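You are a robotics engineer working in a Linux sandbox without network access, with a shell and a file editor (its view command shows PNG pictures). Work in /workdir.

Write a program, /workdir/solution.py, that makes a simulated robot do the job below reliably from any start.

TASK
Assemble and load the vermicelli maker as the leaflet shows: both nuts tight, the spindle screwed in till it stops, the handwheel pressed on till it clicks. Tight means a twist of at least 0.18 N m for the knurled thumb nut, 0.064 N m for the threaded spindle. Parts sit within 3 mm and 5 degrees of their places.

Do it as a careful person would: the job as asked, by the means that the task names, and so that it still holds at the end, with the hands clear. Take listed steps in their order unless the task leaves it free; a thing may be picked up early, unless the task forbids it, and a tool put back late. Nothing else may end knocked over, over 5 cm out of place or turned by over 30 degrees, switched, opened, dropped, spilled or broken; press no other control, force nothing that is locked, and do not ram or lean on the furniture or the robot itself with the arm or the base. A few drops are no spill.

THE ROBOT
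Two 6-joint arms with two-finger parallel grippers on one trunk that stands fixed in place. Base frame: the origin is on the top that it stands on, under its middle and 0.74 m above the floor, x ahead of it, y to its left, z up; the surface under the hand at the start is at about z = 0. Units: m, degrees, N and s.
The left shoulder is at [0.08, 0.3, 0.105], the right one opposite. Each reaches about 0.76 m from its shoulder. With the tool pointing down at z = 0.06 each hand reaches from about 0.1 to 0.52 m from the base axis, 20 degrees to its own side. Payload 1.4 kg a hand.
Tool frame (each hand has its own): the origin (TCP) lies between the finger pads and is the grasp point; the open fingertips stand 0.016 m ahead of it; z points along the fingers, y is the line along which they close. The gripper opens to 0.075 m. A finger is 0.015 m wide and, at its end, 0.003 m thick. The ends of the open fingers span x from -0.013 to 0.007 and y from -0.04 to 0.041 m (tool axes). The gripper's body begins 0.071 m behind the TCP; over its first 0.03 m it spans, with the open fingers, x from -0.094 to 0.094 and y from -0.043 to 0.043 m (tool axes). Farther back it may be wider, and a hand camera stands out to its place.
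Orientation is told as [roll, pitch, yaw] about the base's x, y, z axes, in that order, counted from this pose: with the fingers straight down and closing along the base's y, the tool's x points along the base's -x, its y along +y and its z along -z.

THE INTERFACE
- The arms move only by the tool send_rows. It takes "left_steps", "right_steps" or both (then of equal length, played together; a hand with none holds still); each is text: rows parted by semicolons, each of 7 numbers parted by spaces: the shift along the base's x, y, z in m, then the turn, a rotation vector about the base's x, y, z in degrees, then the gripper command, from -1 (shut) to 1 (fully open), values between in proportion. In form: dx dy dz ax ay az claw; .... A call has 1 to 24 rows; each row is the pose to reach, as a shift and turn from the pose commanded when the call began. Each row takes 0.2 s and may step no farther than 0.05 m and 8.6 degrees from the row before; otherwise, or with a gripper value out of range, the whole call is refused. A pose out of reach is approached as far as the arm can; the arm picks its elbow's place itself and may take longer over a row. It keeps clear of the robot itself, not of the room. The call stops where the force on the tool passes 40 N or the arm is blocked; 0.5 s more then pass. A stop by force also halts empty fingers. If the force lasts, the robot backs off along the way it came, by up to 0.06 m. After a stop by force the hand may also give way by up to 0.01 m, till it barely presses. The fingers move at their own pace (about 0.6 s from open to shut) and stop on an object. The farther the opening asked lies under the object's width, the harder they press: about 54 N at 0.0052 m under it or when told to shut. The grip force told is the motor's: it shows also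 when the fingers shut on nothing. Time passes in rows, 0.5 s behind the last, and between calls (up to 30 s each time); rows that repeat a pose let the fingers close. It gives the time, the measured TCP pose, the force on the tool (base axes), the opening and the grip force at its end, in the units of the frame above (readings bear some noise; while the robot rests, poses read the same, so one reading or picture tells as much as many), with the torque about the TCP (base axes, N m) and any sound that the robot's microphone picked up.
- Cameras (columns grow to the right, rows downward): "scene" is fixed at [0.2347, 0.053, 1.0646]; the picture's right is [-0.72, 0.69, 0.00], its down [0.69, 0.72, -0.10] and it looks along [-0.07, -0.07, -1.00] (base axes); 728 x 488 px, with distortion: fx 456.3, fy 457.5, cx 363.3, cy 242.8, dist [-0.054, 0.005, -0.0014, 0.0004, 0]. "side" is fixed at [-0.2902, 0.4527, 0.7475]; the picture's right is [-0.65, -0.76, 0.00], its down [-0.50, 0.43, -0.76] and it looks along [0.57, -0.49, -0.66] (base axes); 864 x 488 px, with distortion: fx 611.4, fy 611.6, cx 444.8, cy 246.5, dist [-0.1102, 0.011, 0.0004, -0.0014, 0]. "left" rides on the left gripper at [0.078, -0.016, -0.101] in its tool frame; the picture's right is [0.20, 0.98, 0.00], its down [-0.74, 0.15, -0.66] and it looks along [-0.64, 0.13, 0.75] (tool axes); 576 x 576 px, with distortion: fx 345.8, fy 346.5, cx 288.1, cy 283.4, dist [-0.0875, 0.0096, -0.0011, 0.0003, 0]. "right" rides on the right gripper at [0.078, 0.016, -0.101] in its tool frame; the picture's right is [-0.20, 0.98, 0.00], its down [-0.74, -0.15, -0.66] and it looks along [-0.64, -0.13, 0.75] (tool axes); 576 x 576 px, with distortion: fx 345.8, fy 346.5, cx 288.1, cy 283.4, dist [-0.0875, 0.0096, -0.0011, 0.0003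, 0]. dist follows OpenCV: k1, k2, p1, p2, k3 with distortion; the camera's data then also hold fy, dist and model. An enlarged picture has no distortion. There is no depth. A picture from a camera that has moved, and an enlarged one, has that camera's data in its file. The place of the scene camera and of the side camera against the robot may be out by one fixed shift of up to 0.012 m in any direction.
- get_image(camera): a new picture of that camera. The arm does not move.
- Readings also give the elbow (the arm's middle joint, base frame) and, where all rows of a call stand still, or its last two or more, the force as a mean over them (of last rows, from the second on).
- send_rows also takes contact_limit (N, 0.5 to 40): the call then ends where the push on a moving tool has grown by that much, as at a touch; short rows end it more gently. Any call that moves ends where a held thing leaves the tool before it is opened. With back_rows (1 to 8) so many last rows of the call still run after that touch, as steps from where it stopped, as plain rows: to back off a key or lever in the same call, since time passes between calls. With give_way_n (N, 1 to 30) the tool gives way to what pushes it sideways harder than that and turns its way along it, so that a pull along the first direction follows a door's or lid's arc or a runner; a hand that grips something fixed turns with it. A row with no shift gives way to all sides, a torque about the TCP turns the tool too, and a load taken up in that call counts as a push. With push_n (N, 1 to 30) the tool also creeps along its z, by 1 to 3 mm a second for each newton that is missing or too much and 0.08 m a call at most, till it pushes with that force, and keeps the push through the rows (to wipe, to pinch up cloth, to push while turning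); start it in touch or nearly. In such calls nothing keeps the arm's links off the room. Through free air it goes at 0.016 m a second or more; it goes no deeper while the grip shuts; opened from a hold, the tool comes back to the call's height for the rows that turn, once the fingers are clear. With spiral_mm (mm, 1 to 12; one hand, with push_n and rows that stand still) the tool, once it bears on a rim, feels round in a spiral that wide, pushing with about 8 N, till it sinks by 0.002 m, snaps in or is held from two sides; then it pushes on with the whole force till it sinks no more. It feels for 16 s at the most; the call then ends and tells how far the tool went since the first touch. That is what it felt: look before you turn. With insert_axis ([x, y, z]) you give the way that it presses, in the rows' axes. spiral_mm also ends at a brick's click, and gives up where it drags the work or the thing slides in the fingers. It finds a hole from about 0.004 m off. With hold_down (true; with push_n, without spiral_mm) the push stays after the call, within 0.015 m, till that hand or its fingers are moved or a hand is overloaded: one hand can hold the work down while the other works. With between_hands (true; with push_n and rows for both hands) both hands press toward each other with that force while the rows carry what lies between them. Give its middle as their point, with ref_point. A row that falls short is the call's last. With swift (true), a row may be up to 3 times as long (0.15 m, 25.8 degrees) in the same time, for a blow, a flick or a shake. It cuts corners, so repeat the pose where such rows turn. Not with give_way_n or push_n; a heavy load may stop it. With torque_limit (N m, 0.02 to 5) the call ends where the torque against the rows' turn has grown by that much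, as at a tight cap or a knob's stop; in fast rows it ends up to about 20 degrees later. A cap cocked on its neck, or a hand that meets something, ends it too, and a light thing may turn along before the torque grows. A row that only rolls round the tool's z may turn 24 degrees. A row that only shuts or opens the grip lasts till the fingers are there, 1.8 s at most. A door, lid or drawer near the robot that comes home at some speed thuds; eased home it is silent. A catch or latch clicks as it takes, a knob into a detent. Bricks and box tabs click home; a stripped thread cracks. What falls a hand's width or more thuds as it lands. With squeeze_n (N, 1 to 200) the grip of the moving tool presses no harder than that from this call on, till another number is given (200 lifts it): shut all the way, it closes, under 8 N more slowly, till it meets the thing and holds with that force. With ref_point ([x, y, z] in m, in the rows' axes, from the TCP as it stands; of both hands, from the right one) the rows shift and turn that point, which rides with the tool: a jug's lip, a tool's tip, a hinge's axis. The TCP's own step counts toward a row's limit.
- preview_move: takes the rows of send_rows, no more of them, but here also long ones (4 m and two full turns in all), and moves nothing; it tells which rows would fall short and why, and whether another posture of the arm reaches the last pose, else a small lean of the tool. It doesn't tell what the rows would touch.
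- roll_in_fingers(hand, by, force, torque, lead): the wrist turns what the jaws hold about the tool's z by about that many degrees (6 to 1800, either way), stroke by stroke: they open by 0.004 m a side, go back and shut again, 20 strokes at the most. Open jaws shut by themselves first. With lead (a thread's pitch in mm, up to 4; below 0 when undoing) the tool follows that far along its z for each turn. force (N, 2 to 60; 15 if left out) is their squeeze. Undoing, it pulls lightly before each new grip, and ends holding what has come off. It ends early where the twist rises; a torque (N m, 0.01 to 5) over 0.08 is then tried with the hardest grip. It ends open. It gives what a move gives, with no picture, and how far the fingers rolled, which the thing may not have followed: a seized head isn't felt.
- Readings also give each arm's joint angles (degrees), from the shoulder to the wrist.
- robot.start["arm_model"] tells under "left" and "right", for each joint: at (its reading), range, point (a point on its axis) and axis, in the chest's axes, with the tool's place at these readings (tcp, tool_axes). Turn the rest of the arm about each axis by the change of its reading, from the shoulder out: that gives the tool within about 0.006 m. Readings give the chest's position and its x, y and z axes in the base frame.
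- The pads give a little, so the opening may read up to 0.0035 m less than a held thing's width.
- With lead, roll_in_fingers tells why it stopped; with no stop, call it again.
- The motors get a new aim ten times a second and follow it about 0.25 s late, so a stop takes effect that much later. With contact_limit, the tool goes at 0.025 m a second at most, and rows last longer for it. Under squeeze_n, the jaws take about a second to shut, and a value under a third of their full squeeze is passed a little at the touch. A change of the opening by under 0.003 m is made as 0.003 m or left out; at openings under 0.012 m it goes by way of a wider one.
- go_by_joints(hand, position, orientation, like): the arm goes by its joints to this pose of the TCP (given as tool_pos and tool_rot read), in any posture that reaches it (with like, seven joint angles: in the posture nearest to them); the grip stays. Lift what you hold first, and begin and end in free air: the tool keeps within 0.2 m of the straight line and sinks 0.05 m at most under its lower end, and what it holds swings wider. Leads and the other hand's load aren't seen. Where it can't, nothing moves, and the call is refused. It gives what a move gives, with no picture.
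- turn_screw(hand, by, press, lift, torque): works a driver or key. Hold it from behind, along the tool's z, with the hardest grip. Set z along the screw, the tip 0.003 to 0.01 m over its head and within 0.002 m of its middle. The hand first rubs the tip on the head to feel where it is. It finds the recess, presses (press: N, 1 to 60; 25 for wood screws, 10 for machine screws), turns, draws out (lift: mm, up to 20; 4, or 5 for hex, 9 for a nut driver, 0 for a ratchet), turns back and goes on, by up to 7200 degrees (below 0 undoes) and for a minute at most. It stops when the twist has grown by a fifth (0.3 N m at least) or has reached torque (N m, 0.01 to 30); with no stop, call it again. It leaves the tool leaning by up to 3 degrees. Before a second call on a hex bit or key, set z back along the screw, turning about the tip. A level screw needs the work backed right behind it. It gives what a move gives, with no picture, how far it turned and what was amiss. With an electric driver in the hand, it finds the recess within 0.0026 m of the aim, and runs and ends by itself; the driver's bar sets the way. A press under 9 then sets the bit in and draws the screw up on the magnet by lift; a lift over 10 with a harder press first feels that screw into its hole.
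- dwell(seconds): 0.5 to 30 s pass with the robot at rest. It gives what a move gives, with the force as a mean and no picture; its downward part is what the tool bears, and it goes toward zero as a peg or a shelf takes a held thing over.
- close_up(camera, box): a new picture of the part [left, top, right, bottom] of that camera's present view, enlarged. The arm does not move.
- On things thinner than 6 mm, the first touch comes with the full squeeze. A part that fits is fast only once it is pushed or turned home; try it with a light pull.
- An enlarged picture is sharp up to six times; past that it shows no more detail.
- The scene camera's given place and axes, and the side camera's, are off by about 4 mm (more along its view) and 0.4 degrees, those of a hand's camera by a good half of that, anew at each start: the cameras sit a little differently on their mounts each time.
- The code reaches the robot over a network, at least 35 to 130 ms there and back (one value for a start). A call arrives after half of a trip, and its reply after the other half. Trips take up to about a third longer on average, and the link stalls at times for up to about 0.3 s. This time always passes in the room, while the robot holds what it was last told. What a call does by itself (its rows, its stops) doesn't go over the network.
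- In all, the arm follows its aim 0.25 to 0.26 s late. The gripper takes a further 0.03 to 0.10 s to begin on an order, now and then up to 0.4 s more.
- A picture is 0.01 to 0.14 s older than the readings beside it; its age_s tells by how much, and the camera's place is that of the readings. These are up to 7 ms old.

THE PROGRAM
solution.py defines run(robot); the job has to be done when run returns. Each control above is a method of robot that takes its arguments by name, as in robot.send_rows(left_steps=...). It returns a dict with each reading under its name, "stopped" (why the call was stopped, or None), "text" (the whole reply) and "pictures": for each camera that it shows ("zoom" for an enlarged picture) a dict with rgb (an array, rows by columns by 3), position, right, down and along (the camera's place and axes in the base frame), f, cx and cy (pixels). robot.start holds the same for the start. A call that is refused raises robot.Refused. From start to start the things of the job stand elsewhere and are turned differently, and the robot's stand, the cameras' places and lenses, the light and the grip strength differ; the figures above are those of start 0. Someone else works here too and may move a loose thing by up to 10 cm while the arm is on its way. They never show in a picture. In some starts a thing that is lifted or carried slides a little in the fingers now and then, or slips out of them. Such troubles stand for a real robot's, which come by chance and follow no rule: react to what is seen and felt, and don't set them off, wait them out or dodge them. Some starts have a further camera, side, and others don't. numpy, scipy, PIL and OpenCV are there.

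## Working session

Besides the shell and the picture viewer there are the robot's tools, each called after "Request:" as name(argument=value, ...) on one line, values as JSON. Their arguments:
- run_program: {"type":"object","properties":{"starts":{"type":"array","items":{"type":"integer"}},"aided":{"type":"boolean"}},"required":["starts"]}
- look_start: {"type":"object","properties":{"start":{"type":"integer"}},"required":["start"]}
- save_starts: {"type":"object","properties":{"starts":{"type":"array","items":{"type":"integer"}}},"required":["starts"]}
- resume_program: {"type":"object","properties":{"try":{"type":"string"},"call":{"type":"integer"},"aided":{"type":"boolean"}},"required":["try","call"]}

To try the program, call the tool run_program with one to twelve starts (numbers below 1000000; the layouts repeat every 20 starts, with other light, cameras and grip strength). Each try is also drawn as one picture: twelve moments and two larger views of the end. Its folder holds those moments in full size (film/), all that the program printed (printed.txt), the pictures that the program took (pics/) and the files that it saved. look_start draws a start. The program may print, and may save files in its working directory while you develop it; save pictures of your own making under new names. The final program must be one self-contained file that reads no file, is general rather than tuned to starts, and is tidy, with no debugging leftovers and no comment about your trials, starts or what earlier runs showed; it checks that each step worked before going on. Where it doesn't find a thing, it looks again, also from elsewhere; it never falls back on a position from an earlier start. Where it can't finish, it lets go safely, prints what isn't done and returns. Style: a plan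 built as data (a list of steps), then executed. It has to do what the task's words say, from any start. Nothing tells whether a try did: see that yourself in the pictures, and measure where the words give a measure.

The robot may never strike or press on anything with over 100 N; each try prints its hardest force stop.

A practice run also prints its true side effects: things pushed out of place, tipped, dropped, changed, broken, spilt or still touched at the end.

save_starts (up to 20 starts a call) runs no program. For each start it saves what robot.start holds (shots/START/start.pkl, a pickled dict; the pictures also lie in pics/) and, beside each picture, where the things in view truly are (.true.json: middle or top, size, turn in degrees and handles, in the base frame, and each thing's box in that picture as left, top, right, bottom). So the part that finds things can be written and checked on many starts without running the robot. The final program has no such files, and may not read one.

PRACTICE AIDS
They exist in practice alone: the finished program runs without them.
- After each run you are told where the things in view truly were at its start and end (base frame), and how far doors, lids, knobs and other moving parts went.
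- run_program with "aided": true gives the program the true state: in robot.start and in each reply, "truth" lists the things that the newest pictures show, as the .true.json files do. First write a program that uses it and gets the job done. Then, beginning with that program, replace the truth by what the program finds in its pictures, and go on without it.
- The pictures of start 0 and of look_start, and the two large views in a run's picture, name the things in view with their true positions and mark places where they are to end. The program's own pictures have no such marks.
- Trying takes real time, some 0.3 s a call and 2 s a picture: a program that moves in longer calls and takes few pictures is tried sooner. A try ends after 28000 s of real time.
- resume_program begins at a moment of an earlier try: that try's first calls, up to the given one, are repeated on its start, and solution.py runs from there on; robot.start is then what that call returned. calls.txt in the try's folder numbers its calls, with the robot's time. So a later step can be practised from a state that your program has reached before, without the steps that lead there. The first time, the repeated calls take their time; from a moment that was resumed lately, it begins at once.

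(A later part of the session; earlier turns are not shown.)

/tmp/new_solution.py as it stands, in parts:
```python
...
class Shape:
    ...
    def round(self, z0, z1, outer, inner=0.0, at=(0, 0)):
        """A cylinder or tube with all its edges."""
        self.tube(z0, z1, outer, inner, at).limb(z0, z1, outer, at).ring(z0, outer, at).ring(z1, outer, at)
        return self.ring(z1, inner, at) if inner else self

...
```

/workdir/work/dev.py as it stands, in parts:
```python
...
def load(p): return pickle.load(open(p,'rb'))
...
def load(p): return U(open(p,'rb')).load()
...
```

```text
truly, at the end (base frame, m): brass noodle die middle [0.31, -0.005, 0.059], turned 112.0 degrees; press barrel middle [0.31, -0.004, 0.088], turned 130.0 degrees; roll of rice dough middle [0.31, -0.003, 0.083], turned -26.0 degrees; press piston middle [0.31, -0.005, 0.124], turned -54.0 degrees; press crossbar middle [0.309, -0.006, 0.149], turned 90.0 degrees; knurled thumb nut middle [0.31, -0.063, 0.159], turned 82.0 degrees; knurled thumb nut middle [0.31, 0.053, 0.159], turned -135.0 degrees; threaded spindle middle [0.309, -0.006, 0.183], turned -40.0 degrees; press handwheel middle [0.309, -0.006, 0.23], turned 73.0 degrees; barrel board middle [0.375, 0.215, 0.004], turned -90.0 degrees; pink napkin middle [0.433, 0.448, 0.019], its own corners [[0.414, 0.392, 0.001], [0.327, 0.424, 0.017], [0.383, 0.493, 0.001], [0.559, 0.398, 0.006]], 26% lying open; yellow t-shirt middle [0.441, -0.467, 0.031], its own corners (two of the hem, then the upper outer ends) [[0.339, -0.494, 0.002], [0.428, -0.509, 0.001], [0.514, -0.539, 0.003], [0.403, -0.374, 0.001]], the middle of its top edge [0.537, -0.433, 0.009], 23% lying open; spindle board middle [0.374, -0.225, 0.019], turned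 -90.0 degrees
done: lay the die
done: lay the barrel
lay the dough: it is not where it was
done: lay the dough
done: lay the piston
done: lay the crossbar
lay the right nut: the right arm was stopped: stopped in row 6 (right hand): the held thing left the tool; the commanded pose is now the measured one
done: lay the right nut
the right nut has stopped turning under 0.46 N m
done: screw the right nut
done: lay the left nut
the left nut has stopped turning under 0.42 N m
done: screw the left nut
done: lay the spindle
the spindle has stopped turning under 0.31 N m
done: screw the spindle
done: press the handwheel
the vermicelli maker is assembled and loaded

start 179: the program ran to its end; ended at 1652 s after 726 calls; force stops 0; side effects: none; picture: runs/031_start179/film.png
truly, at the start (base frame, m): brass noodle die middle [0.259, 0.359, 0.017], turned 44.0 degrees; press barrel middle [0.267, 0.277, 0.042], turned -81.0 degrees; roll of rice dough middle [0.445, 0.279, 0.037], turned 101.0 degrees; press piston middle [0.358, 0.364, 0.02], turned -76.0 degrees; press crossbar middle [0.471, -0.241, 0.016], turned -149.0 degrees; knurled thumb nut middle [0.455, -0.064, 0.016], turned 116.0 degrees; knurled thumb nut middle [0.28, -0.114, 0.016], turned 118.0 degrees; threaded spindle middle [0.37, -0.25, 0.055], turned -90.0 degrees; press handwheel middle [0.36, -0.117, 0.021], turned -90.0 degrees; barrel board middle [0.375, 0.265, 0.004], turned -90.0 degrees; yellow t-shirt middle [0.441, -0.417, 0.032], its own corners (two of the hem, then the upper outer ends) [[0.339, -0.444, 0.002], [0.428, -0.459, 0.001], [0.514, -0.489, 0.003], [0.403, -0.324, 0.001]], the middle of its top edge [0.537, -0.383, 0.009], 23% lying open; spindle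 board middle [0.375, -0.175, 0.019], turned -90.0 degrees; pink napkin middle [0.433, 0.498, 0.019], its own corners [[0.414, 0.442, 0.001], [0.327, 0.474, 0.017], [0.383, 0.543, 0.001], [0.559, 0.448, 0.006]], 26% lying open; vermicelli maker stand middle [0.31, 0.045, 0.082], turned -90.0 degrees; vermicelli maker leaflet middle [0.626, 0.06, 0.133], turned -91.0 degrees; upper tier board middle [0.575, -0.375, -0.191], turned -90.0 degrees
truly, at the end (base frame, m): brass noodle die middle [0.31, 0.046, 0.059], turned -13.0 degrees; press barrel middle [0.31, 0.047, 0.088], turned -147.0 degrees; roll of rice dough middle [0.311, 0.047, 0.083], turned 53.0 degrees; press piston middle [0.31, 0.047, 0.124], turned -138.0 degrees; press crossbar middle [0.309, 0.044, 0.149], turned -90.0 degrees; knurled thumb nut middle [0.31, 0.103, 0.159], turned 133.0 degrees; knurled thumb nut middle [0.31, -0.013, 0.159], turned 116.0 degrees; threaded spindle middle [0.309, 0.044, 0.183], turned -49.0 degrees; press handwheel middle [0.309, 0.044, 0.23], turned -75.0 degrees; barrel board middle [0.375, 0.265, 0.004], turned -90.0 degrees; pink napkin middle [0.433, 0.498, 0.019], its own corners [[0.414, 0.442, 0.001], [0.327, 0.474, 0.017], [0.383, 0.543, 0.001], [0.559, 0.448, 0.006]], 26% lying open; yellow t-shirt middle [0.441, -0.417, 0.032], its own corners (two of the hem, then the upper outer ends) [[0.339, -0.444, 0.002], [0.428, -0.459, 0.001], [0.514, -0.489, 0.003], [0.403, -0.324, 0.001]], the middle of its top edge [0.537, -0.383, 0.009], 23% lying open; vermicelli maker stand middle [0.31, 0.045, 0.082], turned -90.0 degrees; spindle board middle [0.372, -0.175, 0.019], turned -91.0 degrees
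truly, parts that move: red gift box left front ear turns from 90 (shut) to 0 (open) degrees: -0 at the start, -0 to -0 on the way, -0 at the end; red gift box left side turns from 90 (shut) to 0 (open) degrees: 0 at the start, 0 to 0 on the way, 0 at the end; red gift box left lid wing turns from 90 (shut) to 0 (open) degrees: 0 at the start, 0 to 0 on the way, 0 at the end; red gift box left back ear turns from 90 (shut) to 0 (open) degrees: 0 at the start, 0 to 0 on the way, 0 at the end
done: lay the die
done: lay the barrel
done: lay the dough
done: lay the piston
done: lay the crossbar
lay the right nut: it is not where it was
done: lay the right nut
the right nut has stopped turning under 0.54 N m
done: screw the right nut
done: lay the left nut
the left nut has stopped turning under 0.36 N m
done: screw the left nut
done: lay the spindle
the spindle has stopped turning under 0.25 N m
done: screw the spindle
press the handwheel: the right arm was stopped: stopped in row 5 (right hand): the held thing left the tool; the commanded pose is now the measured one
done: press the handwheel
the vermicelli maker is assembled and loaded

start 180: the program ran to its end; ended at 1559 s after 633 calls; force stops 0; side effects: none; picture: runs/031_start180/film.png
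truly, at the start (base frame, m): brass noodle die middle [0.139, 0.166, 0.016], turned 49.0 degrees; press barrel middle [0.401, 0.183, 0.042], turned 113.0 degrees; roll of rice dough middle [0.308, 0.203, 0.037], turned 88.0 degrees; press piston middle [0.385, 0.047, 0.02], turned 135.0 degrees; press crossbar middle [0.373, -0.268, 0.022], turned 59.0 degrees; knurled thumb nut middle [0.176, -0.351, 0.016], turned -153.0 degrees; knurled thumb nut middle [0.379, -0.375, 0.016], turned 40.0 degrees; threaded spindle middle [0.27, -0.4, 0.055], turned -90.0 degrees; press handwheel middle [0.26, -0.267, 0.021], turned -90.0 degrees; pink napkin middle [0.333, 0.348, 0.019], its own corners [[0.314, 0.292, 0.001], [0.227, 0.324, 0.017], [0.283, 0.393, 0.001], [0.459, 0.298, 0.006]], 26% lying open; spindle board middle [0.275, -0.325, 0.019], turned -90.0 degrees; vermicelli maker leaflet middle [0.538, -0.105, 0.133], turned -90.0 degrees; barrel board middle [0.275, 0.115, 0.004], turned -90.0 degrees; vermicelli maker stand middle [0.21, -0.105, 0.082], turned -90.0 degrees; yellow t-shirt middle [0.341, -0.567, 0.032], its own corners (two of the hem, then the upper outer ends) [[0.239, -0.594, 0.002], [0.328, -0.609, 0.001], [0.414, -0.639, 0.003], [0.303, -0.474, 0.001]], the middle of its top edge [0.437, -0.533, 0.009], 23% lying open
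truly, at the end (base frame, m): brass noodle die middle [0.21, -0.105, 0.059], turned 109.0 degrees; press barrel middle [0.21, -0.105, 0.088], turned 51.0 degrees; roll of rice dough middle [0.21, -0.105, 0.083], turned 37.0 degrees; press piston middle [0.209, -0.106, 0.124], turned 96.0 degrees; press crossbar middle [0.209, -0.106, 0.149], turned 90.0 degrees; knurled thumb nut middle [0.21, -0.047, 0.159], turned -53.0 degrees; knurled thumb nut middle [0.21, -0.163, 0.159], turned 150.0 degrees; threaded spindle middle [0.209, -0.106, 0.183], turned -11.0 degrees; press handwheel middle [0.209, -0.106, 0.23], turned -110.0 degrees; pink napkin middle [0.333, 0.348, 0.019], its own corners [[0.314, 0.292, 0.001], [0.227, 0.324, 0.017], [0.283, 0.393, 0.001], [0.459, 0.298, 0.006]], 26% lying open; spindle board middle [0.274, -0.325, 0.019], turned -90.0 degrees; yellow t-shirt middle [0.341, -0.567, 0.032], its own corners (two of the hem, then the upper outer ends) [[0.239, -0.594, 0.002], [0.328, -0.609, 0.001], [0.414, -0.639, 0.003], [0.303, -0.474, 0.001]], the middle of its top edge [0.437, -0.533, 0.009], 23% lying open; barrel board middle [0.275, 0.115, 0.004], turned -90.0 degrees; vermicelli maker stand middle [0.21, -0.105, 0.082], turned -90.0 degrees
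done: lay the die
done: lay the barrel
done: lay the dough
done: lay the piston
done: lay the crossbar
done: lay the right nut
the right nut has stopped turning under 0.55 N m
done: screw the right nut
done: lay the left nut
the left nut has stopped turning under 0.54 N m
done: screw the left nut
done: lay the spindle
the spindle has stopped turning under 0.18 N m
done: screw the spindle
done: press the handwheel
the vermicelli maker is assembled and loaded

start 182: the program ran to its end; ended at 1524 s after 666 calls; force stops 0; side effects: none; picture: runs/031_start182/film.png
truly, at the start (base frame, m): brass noodle die middle [0.28, 0.064, 0.017], turned -122.0 degrees; press barrel middle [0.262, 0.239, 0.039], turned 67.0 degrees; roll of rice dough middle [0.518, 0.301, 0.021], turned -6.0 degrees; press piston middle [0.354, 0.157, 0.02], turned 12.0 degrees; press crossbar middle [0.465, -0.325, 0.024], turned -90.0 degrees; knurled thumb nut middle [0.272, -0.232, 0.016], turned -9.0 degrees; knurled thumb nut middle [0.284, -0.447, 0.009], turned 25.0 degrees; threaded spindle middle [0.37, -0.4, 0.055], turned -90.0 degrees; press handwheel middle [0.36, -0.267, 0.021], turned -90.0 degrees; pink napkin middle [0.433, 0.349, 0.02], its own corners [[0.414, 0.292, 0.001], [0.327, 0.323, 0.017], [0.383, 0.393, 0.001], [0.561, 0.311, 0.004]], 26% lying open; spindle board middle [0.375, -0.325, 0.019], turned -90.0 degrees; barrel board middle [0.375, 0.115, 0.004], turned -90.0 degrees; vermicelli maker stand middle [0.31, -0.105, 0.082], turned -90.0 degrees; yellow t-shirt middle [0.441, -0.567, 0.032], its own corners (two of the hem, then the upper outer ends) [[0.339, -0.594, 0.002], [0.428, -0.609, 0.001], [0.514, -0.639, 0.003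], [0.403, -0.474, 0.001]], the middle of its top edge [0.537, -0.533, 0.009], 23% lying open; vermicelli maker leaflet middle [0.628, -0.048, 0.133], turned -88.0 degrees
truly, at the end (base frame, m): brass noodle die middle [0.31, -0.105, 0.059], turned -138.0 degrees; press barrel middle [0.31, -0.105, 0.088], turned 58.0 degrees; roll of rice dough middle [0.31, -0.107, 0.083], turned 19.0 degrees; press piston middle [0.309, -0.105, 0.124], turned -19.0 degrees; press crossbar middle [0.31, -0.105, 0.149], turned 90.0 degrees; knurled thumb nut middle [0.311, -0.047, 0.159], turned -60.0 degrees; knurled thumb nut middle [0.31, -0.163, 0.159], turned 125.0 degrees; threaded spindle middle [0.31, -0.105, 0.183], turned -40.0 degrees; press handwheel middle [0.309, -0.105, 0.23], turned -39.0 degrees; spindle board middle [0.374, -0.324, 0.019], turned -90.0 degrees; pink napkin middle [0.433, 0.349, 0.02], its own corners [[0.414, 0.292, 0.001], [0.327, 0.323, 0.017], [0.383, 0.393, 0.001], [0.564, 0.311, 0.003]], 26% lying open; yellow t-shirt middle [0.441, -0.567, 0.032], its own corners (two of the hem, then the upper outer ends) [[0.339, -0.594, 0.002], [0.428, -0.609, 0.001], [0.514, -0.639, 0.003], [0.403, -0.474, 0.001]], the middle of its top edge [0.537, -0.533, 0.009], 23% lying open; barrel board middle [0.375, 0.115, 0.004], turned -90.0 degrees; vermicelli maker stand middle [0.31, -0.105, 0.082], turned -90.0 degrees
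done: lay the die
done: lay the barrel
done: lay the dough
done: lay the piston
done: lay the crossbar
done: lay the right nut
the right nut has stopped turning under 0.48 N m
done: screw the right nut
done: lay the left nut
the left nut has stopped turning under 0.57 N m
done: screw the left nut
done: lay the spindle
the spindle has stopped turning under 0.23 N m
done: screw the spindle
press the handwheel: it is not where it was
done: press the handwheel
the vermicelli maker is assembled and loaded

start 183: the program ran to its end; ended at 1506 s after 626 calls; force stops 0; side effects: none; picture: runs/031_start183/film.png
truly, at the start (base frame, m): brass noodle die middle [0.344, 0.108, 0.017], turned -27.0 degrees; press barrel middle [0.225, 0.245, 0.038], turned 2.0 degrees; roll of rice dough middle [0.48, 0.273, 0.037], turned -100.0 degrees; press piston middle [0.494, 0.036, 0.016], turned -50.0 degrees; press crossbar middle [0.465, -0.275, 0.024], turned -90.0 degrees; knurled thumb nut middle [0.422, -0.317, 0.016], turned -98.0 degrees; knurled thumb nut middle [0.316, -0.372, 0.016], turned 153.0 degrees; threaded spindle middle [0.37, -0.35, 0.055], turned -90.0 degrees; press handwheel middle [0.382, -0.232, 0.021], turned 116.0 degrees; spindle board middle [0.375, -0.275, 0.019], turned -90.0 degrees; pink napkin middle [0.433, 0.398, 0.019], its own corners [[0.414, 0.342, 0.001], [0.327, 0.374, 0.017], [0.383, 0.443, 0.001], [0.559, 0.348, 0.006]], 26% lying open; barrel board middle [0.375, 0.163, 0.004], turned -91.0 degrees; yellow t-shirt middle [0.441, -0.517, 0.032], its own corners (two of the hem, then the upper outer ends) [[0.339, -0.544, 0.002], [0.428, -0.559, 0.001], [0.514, -0.589, 0.003], [0.403, -0.424, 0.001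]], the middle of its top edge [0.537, -0.483, 0.009], 23% lying open; vermicelli maker stand middle [0.31, -0.055, 0.082], turned -90.0 degrees; vermicelli maker leaflet middle [0.638, -0.055, 0.133], turned -90.0 degrees
truly, at the end (base frame, m): brass noodle die middle [0.31, -0.055, 0.059], turned -46.0 degrees; press barrel middle [0.311, -0.055, 0.088], turned -101.0 degrees; roll of rice dough middle [0.31, -0.055, 0.083], turned -153.0 degrees; press piston middle [0.311, -0.055, 0.124], turned -71.0 degrees; press crossbar middle [0.311, -0.054, 0.149], turned -90.0 degrees; knurled thumb nut middle [0.31, -0.113, 0.159], turned -84.0 degrees; knurled thumb nut middle [0.311, 0.003, 0.159], turned -167.0 degrees; threaded spindle middle [0.311, -0.054, 0.183], turned -31.0 degrees; press handwheel middle [0.311, -0.054, 0.23], turned 147.0 degrees; pink napkin middle [0.433, 0.398, 0.019], its own corners [[0.414, 0.342, 0.001], [0.327, 0.374, 0.017], [0.383, 0.443, 0.001], [0.559, 0.348, 0.006]], 26% lying open; spindle board middle [0.374, -0.275, 0.019], turned -90.0 degrees; barrel board middle [0.375, 0.163, 0.004], turned -91.0 degrees; yellow t-shirt middle [0.441, -0.517, 0.032], its own corners (two of the hem, then the upper outer ends) [[0.339, -0.544, 0.002], [0.428, -0.559, 0.001], [0.514, -0.589, 0.003], [0.403, -0.424, 0.001]], the middle of its top edge [0.537, -0.483, 0.009], 23% lying open; vermicelli maker stand middle [0.31, -0.055, 0.082], turned -90.0 degrees
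done: lay the die
done: lay the barrel
done: lay the dough
done: lay the piston
done: lay the crossbar
done: lay the right nut
the right nut has stopped turning under 0.52 N m
done: screw the right nut
done: lay the left nut
the left nut has stopped turning under 0.35 N m
done: screw the left nut
done: lay the spindle
the spindle has stopped turning under 0.28 N m
done: screw the spindle
done: press the handwheel
the vermicelli maker is assembled and loaded

start 201: the program ran to its end; ended at 1658 s after 719 calls; force stops 0; side effects: none; picture: runs/031_start201/film.png
truly, at the start (base frame, m): brass noodle die middle [0.378, 0.289, 0.015], turned 175.0 degrees; press barrel middle [0.262, 0.125, 0.042], turned -164.0 degrees; roll of rice dough middle [0.519, 0.248, 0.021], turned 83.0 degrees; press piston middle [0.33, 0.095, 0.02], turned -175.0 degrees; press crossbar middle [0.427, -0.376, 0.016], turned -178.0 degrees; knurled thumb nut middle [0.2, -0.177, 0.016], turned -38.0 degrees; knurled thumb nut middle [0.462, -0.177, 0.012], turned 146.0 degrees; threaded spindle middle [0.32, -0.35, 0.055], turned -90.0 degrees; press handwheel middle [0.324, -0.218, 0.021], turned 46.0 degrees; spindle board middle [0.325, -0.275, 0.019], turned -90.0 degrees; pink napkin middle [0.383, 0.398, 0.019], its own corners [[0.364, 0.342, 0.001], [0.277, 0.374, 0.017], [0.333, 0.443, 0.001], [0.509, 0.348, 0.006]], 26% lying open; barrel board middle [0.325, 0.165, 0.004], turned -90.0 degrees; yellow t-shirt middle [0.391, -0.517, 0.032], its own corners (two of the hem, then the upper outer ends) [[0.289, -0.544, 0.002], [0.378, -0.559, 0.001], [0.464, -0.589, 0.003], [0.353, -0.424, 0.001]], the middle of its top edge [0.487, -0.483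, 0.009], 23% lying open; vermicelli maker stand middle [0.26, -0.055, 0.082], turned -90.0 degrees; vermicelli maker leaflet middle [0.588, -0.055, 0.133], turned -90.0 degrees
truly, at the end (base frame, m): brass noodle die middle [0.26, -0.056, 0.059], turned 44.0 degrees; press barrel middle [0.26, -0.055, 0.088], turned 167.0 degrees; roll of rice dough middle [0.26, -0.054, 0.083], turned -143.0 degrees; press piston middle [0.261, -0.055, 0.124], turned 153.0 degrees; press crossbar middle [0.26, -0.056, 0.149], turned -91.0 degrees; knurled thumb nut middle [0.26, -0.113, 0.159], turned 32.0 degrees; knurled thumb nut middle [0.261, 0.003, 0.159], turned 162.0 degrees; threaded spindle middle [0.26, -0.056, 0.183], turned 147.0 degrees; press handwheel middle [0.26, -0.056, 0.23], turned 83.0 degrees; pink napkin middle [0.383, 0.398, 0.019], its own corners [[0.364, 0.342, 0.001], [0.276, 0.373, 0.017], [0.333, 0.443, 0.001], [0.509, 0.348, 0.006]], 26% lying open; spindle board middle [0.324, -0.275, 0.019], turned -90.0 degrees; yellow t-shirt middle [0.389, -0.52, 0.031], its own corners (two of the hem, then the upper outer ends) [[0.289, -0.545, 0.002], [0.378, -0.559, 0.001], [0.466, -0.588, 0.003], [0.353, -0.424, 0.001]], the middle of its top edge [0.484, -0.48, 0.009], 23% lying open; barrel board middle [0.325, 0.165, 0.004], turned -90.0 degrees; vermicelli maker stand middle [0.26, -0.055, 0.082], turned -90.0 degrees
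done: lay the die
done: lay the barrel
done: lay the dough
done: lay the piston
done: lay the crossbar
done: lay the right nut
the right nut has stopped turning under 0.48 N m
done: screw the right nut
done: lay the left nut
the left nut has stopped turning under 0.61 N m
done: screw the left nut
lay the spindle: the right arm was stopped: stopped in row 5 (right hand): the held thing left the tool; the commanded pose is now the measured one
done: lay the spindle
the spindle has stopped turning under 0.28 N m
done: screw the spindle
done: press the handwheel
the vermicelli maker is assembled and loaded
```

```bash
cd /workdir; cp solution.py work/solution_031.txt; rm -rf /tmp/work_bak_031; cp -r work /tmp/work_bak_031; ls runs/031_start167 runs/031_start167/film; ls runs/031_start167/pics | wc -l; grep -n -i "left the tool\|thud\|heard" runs/031_start167/calls.txt | head; sed -n 1,3p runs/031_start167/calls.txt | cut -c1-300
```

```text
runs/031_start167:
calls.txt
film
film.png
pics
printed.txt
solution.py

runs/031_start167/film:
00_0s.png
01_95s.png
02_242s.png
03_494s.png
04_867s.png
05_1150s.png
06_1533s.png
07_1948s.png
08_2250s.png
09_2450s.png
10_2745s.png
11_3048s.png
1754
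1 2.5 s send_rows
2 4.8 s send_rows
3 7.3 s send_rows
```

View /workdir/runs/031_start167/film.png

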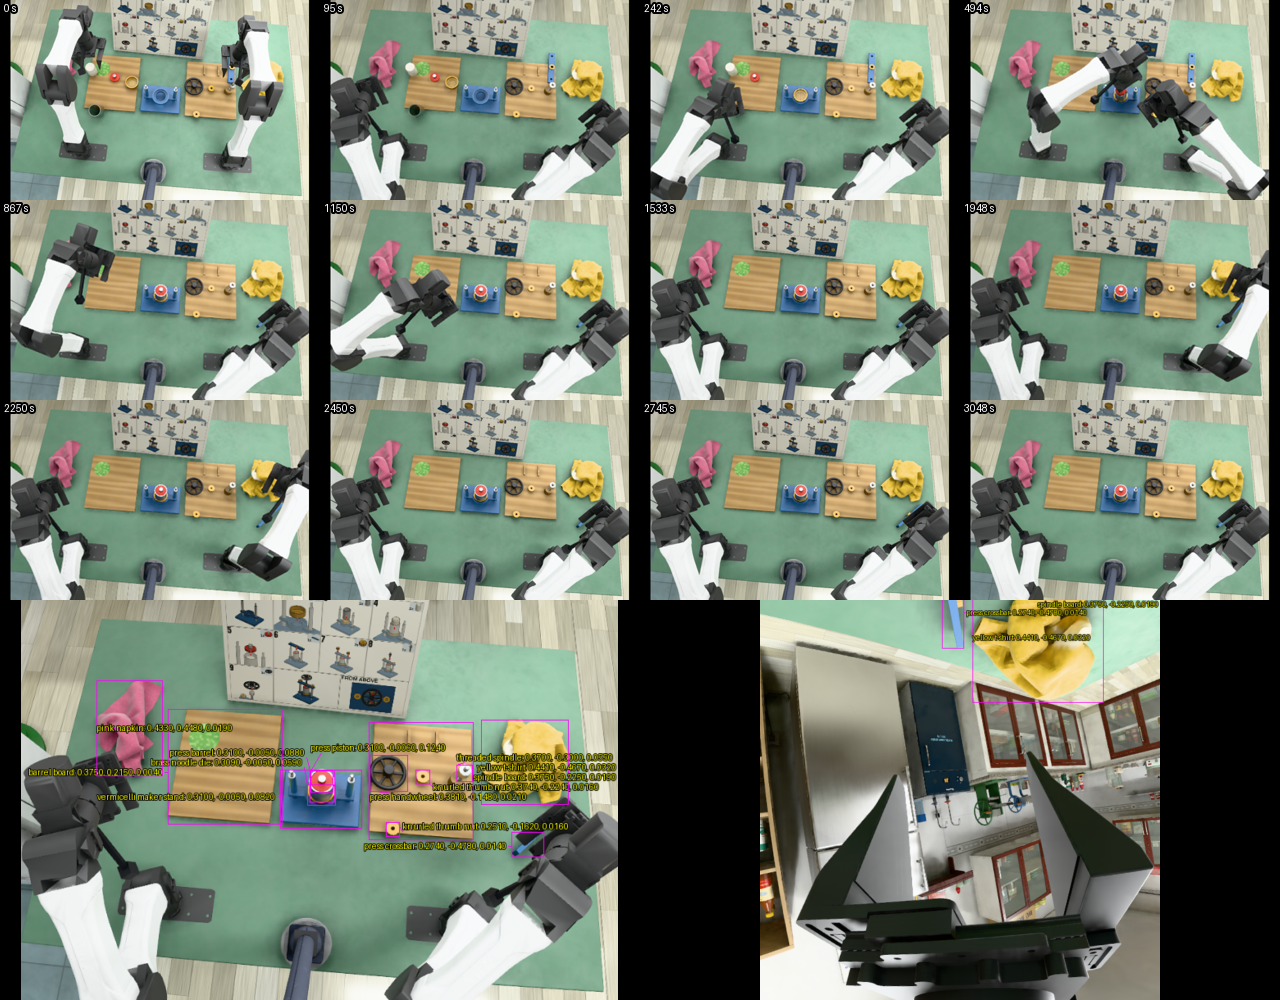

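```bash
cd /workdir/runs/031_start167; grep -n "dwell" calls.txt | head -20; awk '$2>560 && $2<760' calls.txt | tr '\n' ';' | sed 's/ s / /g' | cut -c1-3500; echo; ls pics | head -4; cat /workdir/work/mont.py; cat /workdir/work/t_162.py
```

```text
303:303 605.7 s dwell
353:353 721.5 s dwell
438:438 893.8 s dwell
571:571 1230.8 s dwell
701:701 1520.7 s dwell
832:832 1833.6 s dwell
963:963 2123.6 s dwell
1094:1094 2436.3 s dwell
1233:1233 2730.8 s dwell
1367:1367 3039.6 s dwell
280 563.4 send_rows;281 568.1 send_rows;282 570.5 send_rows;283 571.8 send_rows;284 573.4 send_rows;285 574.3 send_rows;286 574.5 close_up;287 574.8 close_up;288 575.1 close_up;289 575.4 close_up;290 576.8 send_rows;291 578.3 send_rows;292 578.5 close_up;293 581.6 send_rows;294 581.8 close_up;295 586.8 send_rows;296 591.1 send_rows;297 596.3 send_rows;298 597.7 send_rows;299 599.0 send_rows;300 601.3 send_rows;301 601.4 close_up;302 604.1 send_rows;303 605.7 dwell;304 606.6 send_rows;305 607.9 send_rows;306 609.8 send_rows;307 610.7 send_rows;308 611.5 send_rows;309 612.4 send_rows;310 614.4 send_rows;311 614.5 get_image;312 614.7 close_up;313 614.9 close_up;314 615.0 close_up;315 615.2 close_up;316 615.4 close_up;317 615.5 close_up;318 615.7 close_up;319 615.8 close_up;320 616.0 close_up;321 620.8 send_rows;322 626.2 send_rows;323 632.8 send_rows;324 636.1 send_rows;325 636.3 close_up;326 636.9 close_up;327 637.3 close_up;328 638.2 close_up;329 665.9 close_up;330 669.6 send_rows;331 675.0 send_rows;332 675.1 get_image;333 675.3 close_up;334 675.5 close_up;335 675.6 close_up;336 675.8 close_up;337 676.0 close_up;338 676.1 close_up;339 676.3 close_up;340 676.5 close_up;341 676.6 close_up;342 679.7 close_up;343 681.3 close_up;344 683.3 close_up;345 692.0 close_up;346 694.2 close_up;347 696.6 close_up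;348 698.9 send_rows;349 700.6 send_rows;350 700.8 get_image;351 703.5 close_up;352 718.3 close_up;353 721.5 dwell;354 722.4 send_rows;355 723.5 send_rows;356 725.3 send_rows;357 726.2 send_rows;358 727.1 send_rows;359 728.0 send_rows;360 729.7 send_rows;361 729.9 get_image;362 730.1 close_up;363 730.3 close_up;364 730.4 close_up;365 730.6 close_up;366 730.8 close_up;367 730.9 close_up;368 731.1 close_up;369 731.2 close_up;370 731.4 close_up;371 734.9 close_up;372 735.3 close_up;373 735.6 close_up;374 736.0 close_up;375 736.4 get_image;376 736.6 close_up;377 736.7 close_up;378 736.9 close_up;379 737.1 close_up;380 737.2 close_up;381 737.4 close_up;382 737.6 close_up;383 737.7 close_up;384 737.9 close_up;385 740.6 close_up;386 742.8 close_up;387 748.5 close_up;388 750.7 close_up;389 752.5 close_up;390 755.1 send_rows;391 756.9 send_rows;392 757.0 get_image;393 759.3 close_up;

000_left.json
000_left.png
000_right.json
000_right.png
import cv2, numpy as np, json, glob
for k in range(0,20,4):
    ims=[cv2.imread(f'shots/{s}/pics/000_scene.png') for s in range(k,k+4)]
    ims=[cv2.resize(i,(728,488)) for i in ims]
    for i,s in zip(ims,range(k,k+4)): cv2.putText(i,str(s),(5,30),0,1,(0,0,255),2)
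    cv2.imwrite(f'work/m{k}.png',np.vstack([np.hstack(ims[:2]),np.hstack(ims[2:])]))
for s in range(20):
    T={}
    for f in glob.glob(f'shots/{s}/pics/*.true.json'):
        for t in json.load(open(f))['things']:
            T[(t['name'],tuple(t['centre']))]=t
    print('== start',s, json.load(open(f'shots/{s}/pics/000_scene.json'))['position'], json.load(open(f'shots/{s}/pics/000_side.json'))['position'])
    for k,t in sorted(T.items()):
        print('  ',t['name'],t['centre'],t.get('size'),t.get('yaw'),t.get('tilt'))
from dev import *
from PIL import Image
N=np.array([0.292,-0.448,0.012]); out=[]
for j in sorted(glob.glob('/workdir/runs/030_start162/pics/*.json'),key=lambda f:int(f.split('/')[-1].split('_')[0])):
    n=int(j.split('/')[-1].split('_')[0]); p=json.load(open(j))
    if 'position' not in p: continue
    T=camera_pose(p); l=apply(inv(T),N)
    if l[2]<0.02: continue
    w,h=Image.open(j[:-4]+'png').size
    u=np.array([p['cx'],p['cy']])+p['f']*l[:2]/l[2]
    if 0<u[0]<w and 0<u[1]<h and p['f']/l[2]>1500: out.append((n,j[:-4]+'png',round(p['f']/l[2]),np.round(T[:3,3],2)))
print(len(out)); print([(o[0],o[2],round(o[3][2],2)) for o in out])
pickle.dump(out,open('/tmp/o162.pkl','wb'))
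```

```bash
cd /workdir/work; cat p6_arm.py
```

```text
# ---------------------------------------------------------------- cameras and arms

class Trouble(Exception):
    """Something did not work out; the step may be tried again."""


class Eye:
    """One camera: T is where it is believed to be, stand where it last saw the stand."""

    def __init__(self, robot, name):
        picture = robot.start["pictures"][name]
        self.robot, self.name, self.first = robot, name, View(picture)
        self.T, self.stand = self.first.T, None
        self.radial = np.zeros(2) if picture.get("dist") is None else np.array(picture["dist"][:2])

    def whole(self):
        return View(self.robot.get_image(camera=self.name)["pictures"][self.name], self.T)

    def pixels(self, points, T=None):
        """Where points are in the camera's plain picture, now or from another pose."""
        local = apply(inv(self.T if T is None else T), points)
        flat = np.clip(local[:, :2] / np.maximum(local[:, 2:], 0.02), -1.3, 1.3)
        r2 = np.sum(flat ** 2, axis=1, keepdims=True)
        return self.first.centre + self.first.f * flat * (1 + self.radial[0] * r2 + self.radial[1] * r2 ** 2)

    def enlarged(self, low, high):
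        size = self.first.size
        low, high = np.clip(low, 0, size), np.clip(high, 0, size)
        span = size * max(((high - low) / size).max(), 1 / 6)
        low = np.clip((low + high - span) / 2, 0, size - span)
        box = [int(v) for v in (*low, *(low + span))]
        return View(self.robot.close_up(camera=self.name, box=box)["pictures"]["zoom"], self.T)

    def zoom(self, points):
        """An enlarged picture that covers the points, as far as the camera sees them."""
        pixels = self.pixels(points)
        return self.enlarged(pixels.min(axis=0), pixels.max(axis=0))

    def tiles(self, points):
        """Enlarged pictures of those ninths of the view that hold any of the points."""
        ninth = self.first.size / 3
        cells = {tuple(cell) for cell in (self.pixels(points) // ninth).astype(int) if 0 <= cell.min() and cell.max() < 3}
        return [self.enlarged((np.array(cell) - 0.1) * ninth, (np.array(cell) + 1.1) * ninth) for cell in sorted(cells)]


def around(centre, reach):
    """Points on a ball."""
    ways = box_corners((-1, -1, -1), (1, 1, 1)) / np.sqrt(3)
    return centre + reach * np.vstack([ways, np.eye(3), -np.eye(3)])


class Arm:
    """One arm. Its methods take and give true poses; the path is laid out in joint readings."""

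    STICTION = np.array([0.4, 0.5, -0.5, 0.7, 0.6, 0.5])
    ROOMY, BERTH = 0.028, 16

    def __init__(self, cell, side):
        self.cell, self.side, self.mirror = cell, side, 1 if side == "right" else -1
        self.chain = Chain(cell.robot.start, side)
        self.errors = Errors(self.chain)
        self.eye = Eye(cell.robot, side)
        self.load, self.held, self.opening = None, None, FULL_OPENING
        self.mount, self.barred = np.eye(4), []
        self.update(cell.robot.start)
        self.aim = self.q
        self.calibrate_mount()
        self.update(cell.robot.start)

    def update(self, reading):
        angles = Rotation.from_euler("xyz", reading[self.side + "_tool_rot"], degrees=True)
        self.read = pose(reading[self.side + "_tool_pos"], angles.as_matrix() @ TOOL_DOWN)
        self.q = self.chain.solve(self.read, np.array(reading[self.side + "_joint angles"])[Chain.JOINTS])[0]
        self.T = self.errors.true(self.q)
        self.eye.T = self.T @ self.mount
        self.gap = float(reading[self.side + "_finger_gap"])
        self.empty = self.gap < 0.0012 or reading[self.side + "_grasp_force"] < 1.5
        self.reading = reading

    def calibrate_mount(self):
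        """Find where the camera truly sits from its view of the open fingertips."""
        view = self.eye.first
        self.mount = view.T = inv(self.read) @ view.T
        found = fit(fingertip_edges(), np.eye(4), [view], stiffness(0.003, 0.2), search=0.006)
        if found.score > 0.5 and self.gap > FULL_OPENING - 0.001:
            self.mount = inv(found.T) @ self.mount

    # ------------------------------------------------ the space that it takes up

    def body(self, q=None, with_camera=True, berth=0):
        """Hand and links as placed shapes, the links with a berth (mm) round them."""
        q = self.q if q is None else q
        joints = self.chain.links(q)[1]
        links = [(Shape().tube(-30 - berth, 1000 * np.linalg.norm(b - a) + 30 + berth, 38 + berth), upright(a, b - a))
                 for a, b in zip(joints[1:4], joints[2:5])]
        return [(hand_shape(round(self.gap * 1000), self.mirror, with_camera), self.errors.true(q))] + links

    def distances(self, q, obstacles, gap=None, spacing=10, loaded=True):
        """How far the points of hand, forearm and load are from the obstacles; fingertips may come nearer."""
        T, joints = self.errors.true(q), self.chain.links(q)[1]
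        hand = hand_skin(round((self.gap if gap is None else gap) * 1000), self.mirror, spacing)
        links = np.vstack([np.linspace(joints[2], joints[3], 10), np.linspace(joints[3], joints[4], 4)])
        links = (links[:, None] + around(0, 0.04)).reshape(-1, 3)
        points, allowance = [apply(T, hand), links], [fingertip_allowance(hand), np.zeros(len(links))]
        if loaded and self.load:
            points.append(apply(T @ self.held, self.load.shape.edges(UP, 0.008)[0]))
            allowance.append(np.full(len(points[-1]), 0.003))
        spread = apply(T, hand_skin(75, self.mirror, spacing))
        own = np.minimum(from_segment(spread, joints[1], joints[2]) - 0.044,
                         from_segment(spread, joints[0] - 0.06 * UP, joints[0] + 0.02 * UP) - 0.058).clip(None, FAR)
        own -= FAR * any(np.abs(q - barred).max() < 5 for barred in self.barred)
        return np.concatenate([obstacles.distance(np.vstack(points)) + np.concatenate(allowance), own])

    def clearance(self, q, obstacles, **how):
        return float(self.distances(q, obstacles, **how).min())

    def reach(self, T, seed=None):
        """Joint readings for a true pose, or None."""
        q, margin = self.errors.joints(T, seed)
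        return q if margin > 3.0 else None

    def reach_all(self, poses):
        """Joint readings for each of some neighbouring poses, or None."""
        joints = []
        for T in poses:
            joints.append(self.reach(T, joints[0] if joints else None))
            if joints[-1] is None:
                return None
        return joints

    # ------------------------------------------------ paths

    def paced(self, corners, pace):
        """Rows along a joint path; pace is the share of the greatest step, for all or for each leg."""
        rows = []
        for a, b, share in zip(corners, corners[1:], np.broadcast_to(pace, len(corners) - 1)):
            poses = [self.chain.forward(q) for q in np.linspace(a, b, 7)]
            steps = np.array([difference(n, m) for m, n in zip(poses, poses[1:])])
            need = 6 * max(np.linalg.norm(steps[:, :3], axis=1).max() / 0.04, np.linalg.norm(steps[:, 3:], axis=1).max() / 7.5)
            rows += list(np.linspace(a, b, int(need / share) + 2)[1:])
        return rows

    def line(self, goal, count=None, start=None):
        """Joint readings along the straight way to a true pose."""
        path = [self.aim if start is None else start]
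        origin = self.errors.true(path[0])
        step = difference(goal, origin)
        count = count or int(max(np.linalg.norm(step[:3]) / 0.01, np.linalg.norm(step[3:]) / 4)) + 1
        for k in range(1, count + 1):
            q, margin = self.errors.joints(between(origin, goal, k / count), path[-1])
            if margin < 1.5:
                raise Trouble(f"the {self.side} hand can't reach that far")
            path.append(q)
        return path[1:]

    def way_out(self, q, obstacles):
        """Short steps from a tight spot into free room."""
        path = [q]
        ways = [unit([np.cos(t), np.sin(t), 0.3]) for t in np.arange(8) * np.pi / 4] + [UP]
        while len(path) < 20 and self.clearance(path[-1], obstacles) < self.ROOMY:
            T = self.errors.true(path[-1])
            outward = np.cross(unit(np.append((T[:3, 3] - self.chain.base)[:2], 0)), UP)
            options = [self.errors.joints(turned(shifted(T, 0.012 * way), lean * outward), path[-1])
                       for way in ways for lean in (0, 3)]
            options = [n for n, margin in options if margin > min(3.0, self.chain.margin(path[-1]))]
            if not options:
                break
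            path.append(min(options, key=lambda n: np.exp(-self.distances(n, obstacles) / 0.006).sum()))
        return path

    def detour(self, start, goal, free):
        """The corners of a free way between two postures, from two random trees that grow toward each other."""
        random, trees = np.random.default_rng(0), ([[start]], [[goal]])

        def grow(tree, aim):
            way = min(tree, key=lambda w: np.abs(w[-1] - aim) @ (3, 3, 2, 1, 1, 0.7))
            rows = list(itertools.takewhile(free, self.paced([way[-1], aim], 0.5)))
            tree += [way + [q] for q in rows[::-5]]
            return way + rows[-1:]

        for k in range(250):
            first = grow(trees[k % 2], random.uniform(np.minimum(start, goal) - 30, np.maximum(start, goal) + 30))
            second = grow(trees[1 - k % 2], first[-1])
            if np.allclose(first[-1], second[-1]):
                corners, way = (first + second[-2::-1])[::1 - 2 * (k % 2)], [start]
                while len(corners) > 1:
                    far = next((n for n in range(len(corners) - 1, 1, -1)
                                if all(map(free, self.paced([corners[0], corners[n]], 0.5)))), 1)
                    corners, way = corners[far:], way + [corners[far]]
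                return way
        return None

    def route(self, goal, obstacles):
        """Rows that lead to the goal's joint readings, clear of the obstacles."""
        out, back = self.way_out(self.aim, obstacles), self.way_out(goal, obstacles)[::-1]
        a, b, lift = out[-1], back[0], np.array([0, -10, 0, 3, 0, 0])
        margin = min(3.0, self.chain.margin(a) - 0.1, self.chain.margin(b) - 0.1)
        plain = [[a, b]] + [[a, *via, b] for k in (1, 2, 3) for via in ([(a + b) / 2 + k * lift], [a + k * lift, b + k * lift])]
        for room in (0.02, 0.012):
            need = min(room, self.clearance(a, obstacles) - 0.002, self.clearance(b, obstacles) - 0.002)

            def free(q):
                return self.chain.margin(q) > margin and self.clearance(q, obstacles) > need

            way = next((way for way in plain if all(map(free, self.paced(way, 0.5)))), None) or self.detour(a, b, free)
            log('  route', self.side, room, way and len(way), mm(need)) if not way or len(way) > 2 else None #dbg
            if way:
                pace = [0.45] * (len(out) - 1) + [0.55 if self.load else 0.8] * (len(way) - 1) + [0.45] * (len(back) - 1)
                return self.paced(out + way[1:-1] + back, pace)
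        raise Trouble(f"no free way for the {self.side} arm")

    # ------------------------------------------------ moving

    def play(self, path, openings, options):
        origin = self.chain.forward(self.aim)
        rows = [[*difference(self.chain.forward(q), origin), 2 * opening / FULL_OPENING - 1]
                for q, opening in zip(path, openings)]
        text = ";".join(" ".join(f"{value:.5f}" for value in row) for row in rows)
        try:
            reply = self.cell.note(self.cell.robot.send_rows(**{self.side + "_steps": text}, **options))
        except self.cell.robot.Refused as refusal:
            raise Trouble(f"the robot refused a move: {refusal}")
        self.aim, self.opening = path[-1], openings[-1]
        if reply["stopped"] or "out of reach" in reply["text"]:
            row = re.search(r"row (\d+)", reply["text"])
            if row and "left the tool" not in reply["text"]:
                self.barred.append(path[min(int(row[1]), len(path)) - 1])
            self.aim = self.q
            raise Trouble(f"the {self.side} arm was stopped: {reply['stopped'] or 'out of reach'}")

    def follow(self, path, openings=None, **options):
        """Play rows of joint readings."""
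        if not options.get("swift"):
            path = self.paced([self.aim, *path], 1.08)
        openings = [self.opening] * len(path) if openings is None else openings
        for first in range(0, len(path), 24):
            self.play(path[first:first + 24], openings[first:first + 24], options)

    def travel(self, goal):
        if goal is None:
            raise Trouble(f"the {self.side} hand can't get there")
        if np.abs(goal - self.aim).max() > 0.5:
            self.follow(self.route(goal, self.cell.obstacles(self)))

    def glide(self, goal):
        self.follow(self.line(goal))

    def trembling(self, path, first, last):
        """The path with a small to and fro in every joint, which keeps the joints from sticking."""
        sizes = np.linspace(first, last, len(path))
        return [q + self.STICTION * size * (-1) ** k for k, (q, size) in enumerate(zip(path, sizes))] + [path[-1]]

    def ease(self, path, size=1.4):
        """Follow a short path slowly and come to rest at its end."""
        self.follow(self.trembling(path, size, size)[:-1] + self.trembling([path[-1]] * 7, size, 0.6)[len(path) % 2:])

    def pressing(self, path, force):
        """The path with aims that make the held part's foot, or the fingertips, press down with a force."""
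        foot = self.held[:3, 3] if self.load else PAD
        return [self.chain.bearing(q, apply(self.chain.forward(q), foot), -f * UP)
                for q, f in zip(path, np.broadcast_to(force, len(path)))]

    def settle(self, goal, within=0.001):
        """Come to rest on a true pose in free air."""
        for _ in range(3):
            way = self.line(goal)
            self.follow(way + self.trembling([way[-1]] * 16, 1.9, 0.6))
            self.aim = self.aim + 0.7 * (self.q - self.aim)
            if np.linalg.norm(self.T[:3, 3] - goal[:3, 3]) < within:
                break

    def draw_back(self, by):
        """Draw the hand back along its fingers, unless that brings it nearer to something."""
        obstacles, path = self.cell.obstacles(self), self.line(self.T @ pose([0, 0, -by]), 6, self.q)
        if self.clearance(path[-1], obstacles) > min(self.clearance(self.q, obstacles), 0.02) - 0.001:
            self.follow(path)

    def back_off(self):
        """Relax and leave a tight spot."""
        self.follow(self.paced([self.aim] + self.way_out(self.q, self.cell.obstacles(self)), 0.3))

    def grip(self, opening, **options):
        self.follow([self.aim] * 2, openings=[opening] * 2, **options)
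```

```bash
cd /workdir/work; cat > /tmp/sh167.py <<'E'
import sys,glob,cv2,numpy as np,json
run=sys.argv[1]; ns=list(map(int,sys.argv[3:])); ims=[]
for n in ns:
    f=glob.glob(f'/workdir/runs/{run}/pics/{n:03d}_*.png')[0]
    i=cv2.imread(f); s=420/max(i.shape[:2]); i=cv2.resize(i,None,fx=s,fy=s,interpolation=cv2.INTER_AREA); c=np.zeros((420,420,3),np.uint8); c[:i.shape[0],:i.shape[1]]=i
    cv2.putText(c,f.split('/')[-1],(4,16),0,.55,(0,0,255),2); ims.append(c)
while len(ims)%4: ims.append(ims[0]*0)
cv2.imwrite(sys.argv[2],np.vstack([np.hstack(ims[k:k+4]) for k in range(0,len(ims),4)]))
E
ls ../runs/031_start167/pics/*.png | sed 's/.*\///' | sort -n | awk -F_ '$1>=90 && $1<=175' | tr '\n' ' '; python3 - <<'E'
import json,glob
for j in sorted(glob.glob('/workdir/runs/031_start167/pics/*.json'),key=lambda f:int(f.split('/')[-1].split('_')[0])):
    n=int(j.split('/')[-1].split('_')[0])
    if 95<=n<=150:
        p=json.load(open(j)); print(n,j.split('_')[-1][:-5],[round(v,3) for v in p.get('position',[])],[round(v,2) for v in p.get('along',[])],round(p.get('f',0)))
E
awk '$3=="s" && ($4=="close_up"||$4=="get_image"){n++; if($1>=286&&$1<=352) printf "%s->pic%d ", $1,n}' ../runs/031_start167/calls.txt
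```

```text
097_zoom.png 106_zoom.png 107_zoom.png 108_zoom.png 109_zoom.png 110_zoom.png 114_zoom.png 115_zoom.png 120_zoom.png 121_zoom.png 123_zoom.png 124_zoom.png 128_zoom.png 129_zoom.png 130_zoom.png 132_zoom.png 133_zoom.png 134_zoom.png 135_zoom.png 136_zoom.png 140_scene.png 141_zoom.png 142_zoom.png 143_zoom.png 144_zoom.png 145_zoom.png 146_zoom.png 147_zoom.png 148_zoom.png 149_zoom.png 150_zoom.png 153_zoom.png 156_zoom.png 164_zoom.png 171_zoom.png 172_zoom.png 173_zoom.png 174_zoom.png 175_zoom.png 97 zoom [0.303, 0.169, 0.154] [0.66, -0.2, -0.72] 789
106 zoom [0.258, 0.053, 0.186] [0.56, -0.41, -0.72] 829
107 zoom [0.104, -0.13, 0.152] [0.88, 0.43, -0.19] 525
108 zoom [0.104, -0.13, 0.152] [0.88, 0.43, -0.19] 1667
109 zoom [0.258, 0.053, 0.186] [0.56, -0.41, -0.72] 300
110 zoom [0.258, 0.053, 0.186] [0.56, -0.41, -0.72] 869
114 zoom [0.104, -0.131, 0.152] [0.88, 0.43, -0.19] 1682
115 zoom [0.253, 0.053, 0.182] [0.57, -0.43, -0.7] 866
120 zoom [0.104, -0.131, 0.151] [0.88, 0.43, -0.19] 1671
121 zoom [0.254, 0.054, 0.18] [0.57, -0.44, -0.7] 859
123 zoom [0.104, -0.131, 0.151] [0.88, 0.43, -0.19] 1671
124 zoom [0.253, 0.054, 0.17] [0.57, -0.43, -0.7] 821
128 zoom [0.104, -0.131, 0.151] [0.88, 0.43, -0.19] 1682
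129 zoom [0.252, 0.055, 0.19] [0.57, -0.43, -0.7] 914
130 zoom [-0.021, -0.026, 1.049] [0.3, 0.03, -0.95] 2860
132 zoom [-0.021, -0.026, 1.049] [0.3, 0.03, -0.95] 3590
133 zoom [-0.021, -0.026, 1.049] [0.3, 0.03, -0.95] 3583
134 zoom [-0.021, -0.026, 1.049] [0.3, 0.03, -0.95] 3622
135 zoom [-0.021, -0.026, 1.049] [0.3, 0.03, -0.95] 3590
136 zoom [-0.021, -0.026, 1.049] [0.3, 0.03, -0.95] 3572
140 scene [-0.021, -0.026, 1.049] [0.3, 0.03, -0.95] 607
141 zoom [-0.021, -0.026, 1.049] [0.3, 0.03, -0.95] 1599
142 zoom [-0.021, -0.026, 1.049] [0.3, 0.03, -0.95] 1476
143 zoom [-0.021, -0.026, 1.049] [0.3, 0.03, -0.95] 1579
144 zoom [-0.021, -0.026, 1.049] [0.3, 0.03, -0.95] 1495
145 zoom [-0.021, -0.026, 1.049] [0.3, 0.03, -0.95] 1506
146 zoom [-0.021, -0.026, 1.049] [0.3, 0.03, -0.95] 1480
147 zoom [-0.021, -0.026, 1.049] [0.3, 0.03, -0.95] 1597
148 zoom [-0.021, -0.026, 1.049] [0.3, 0.03, -0.95] 1474
149 zoom [-0.021, -0.026, 1.049] [0.3, 0.03, -0.95] 1581
150 zoom [-0.021, -0.026, 1.049] [0.3, 0.03, -0.95] 3583
286->pic156 287->pic157 288->pic158 289->pic159 292->pic160 294->pic161 301->pic162 311->pic163 312->pic164 313->pic165 314->pic166 315->pic167 316->pic168 317->pic169 318->pic170 319->pic171 320->pic172 325->pic173 326->pic174 327->pic175 328->pic176 329->pic177 332->pic178 333->pic179 334->pic180 335->pic181 336->pic182 337->pic183 338->pic184 339->pic185 340->pic186 341->pic187 342->pic188 343->pic189 344->pic190 345->pic191 346->pic192 347->pic193 350->pic194 351->pic195 352->pic196 
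```

```bash
cd /workdir/work; python3 - <<'E'
import json,glob
for j in sorted(glob.glob('/workdir/runs/031_start167/pics/*.json'),key=lambda f:int(f.split('/')[-1].split('_')[0])):
    n=int(j.split('/')[-1].split('_')[0])
    if 284<=n<=440:
        p=json.load(open(j))
        if p['position'][2]<0.9 or j.endswith('scene.json'): print(n,j.split('_')[-1][:-5],[round(v,3) for v in p.get('position',[])],[round(v,2) for v in p.get('along',[])],round(p.get('f',0)))
E
python3 /tmp/sh167.py 031_start167 a.png 292 294 301 311 325 326 327 328 332 350 351 352
```

```text
286 zoom [0.121, -0.212, 0.231] [0.75, 0.63, -0.18] 1990
287 zoom [0.222, 0.059, 0.231] [0.63, -0.6, -0.49] 922
289 zoom [0.121, -0.212, 0.231] [0.75, 0.63, -0.18] 2011
290 zoom [0.223, 0.059, 0.22] [0.63, -0.6, -0.5] 883
292 zoom [0.121, -0.212, 0.231] [0.75, 0.63, -0.18] 1990
293 zoom [0.223, 0.059, 0.215] [0.64, -0.6, -0.49] 855
297 zoom [0.121, -0.212, 0.23] [0.75, 0.63, -0.18] 1990
298 zoom [0.22, 0.062, 0.231] [0.63, -0.59, -0.5] 947
305 zoom [0.401, -0.298, 0.185] [0.68, -0.16, -0.71] 402
307 zoom [0.401, -0.294, 0.156] [0.66, -0.19, -0.72] 377
314 zoom [0.402, -0.291, 0.154] [0.67, -0.2, -0.72] 300
331 zoom [0.146, -0.387, 0.184] [0.46, -0.76, -0.45] 487
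333 zoom [0.162, -0.406, 0.125] [0.47, -0.77, -0.43] 382
341 zoom [0.167, -0.409, 0.114] [0.45, -0.75, -0.47] 300
351 scene [-0.021, -0.026, 1.049] [0.3, 0.03, -0.95] 607
365 zoom [0.067, 0.141, 0.266] [0.89, -0.45, -0.02] 726
366 zoom [0.067, 0.141, 0.266] [0.89, -0.45, -0.02] 765
367 zoom [0.286, -0.113, 0.273] [0.17, 0.88, -0.45] 596
368 zoom [0.286, -0.113, 0.273] [0.17, 0.88, -0.45] 335
373 scene [-0.021, -0.026, 1.049] [0.3, 0.03, -0.95] 607
391 right [0.141, -0.362, 0.285] [0.63, -0.64, -0.44] 346
392 zoom [0.141, -0.362, 0.285] [0.63, -0.64, -0.44] 803
393 zoom [0.142, -0.364, 0.286] [0.63, -0.63, -0.45] 805
403 scene [-0.021, -0.026, 1.049] [0.3, 0.03, -0.95] 607
417 scene [-0.021, -0.026, 1.049] [0.3, 0.03, -0.95] 607
434 right [0.141, -0.364, 0.287] [0.63, -0.63, -0.44] 346
435 zoom [0.141, -0.364, 0.287] [0.63, -0.63, -0.44] 800
436 zoom [0.141, -0.364, 0.287] [0.64, -0.63, -0.44] 790
439 right [0.092, -0.33, 0.255] [0.64, -0.62, -0.45] 346
440 zoom [0.092, -0.33, 0.255] [0.64, -0.62, -0.45] 926Traceback (most recent call last):
  File "/tmp/sh167.py", line 4, in <module>
    f=glob.glob(f'/workdir/runs/{run}/pics/{n:03d}_*.png')[0]
      ~~~~~~~~~~~~~~~~~~~~~~~~~~~~~~~~~~~~~~~~~~~~~~~~~~~~^^^
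IndexError: list index out of range
```

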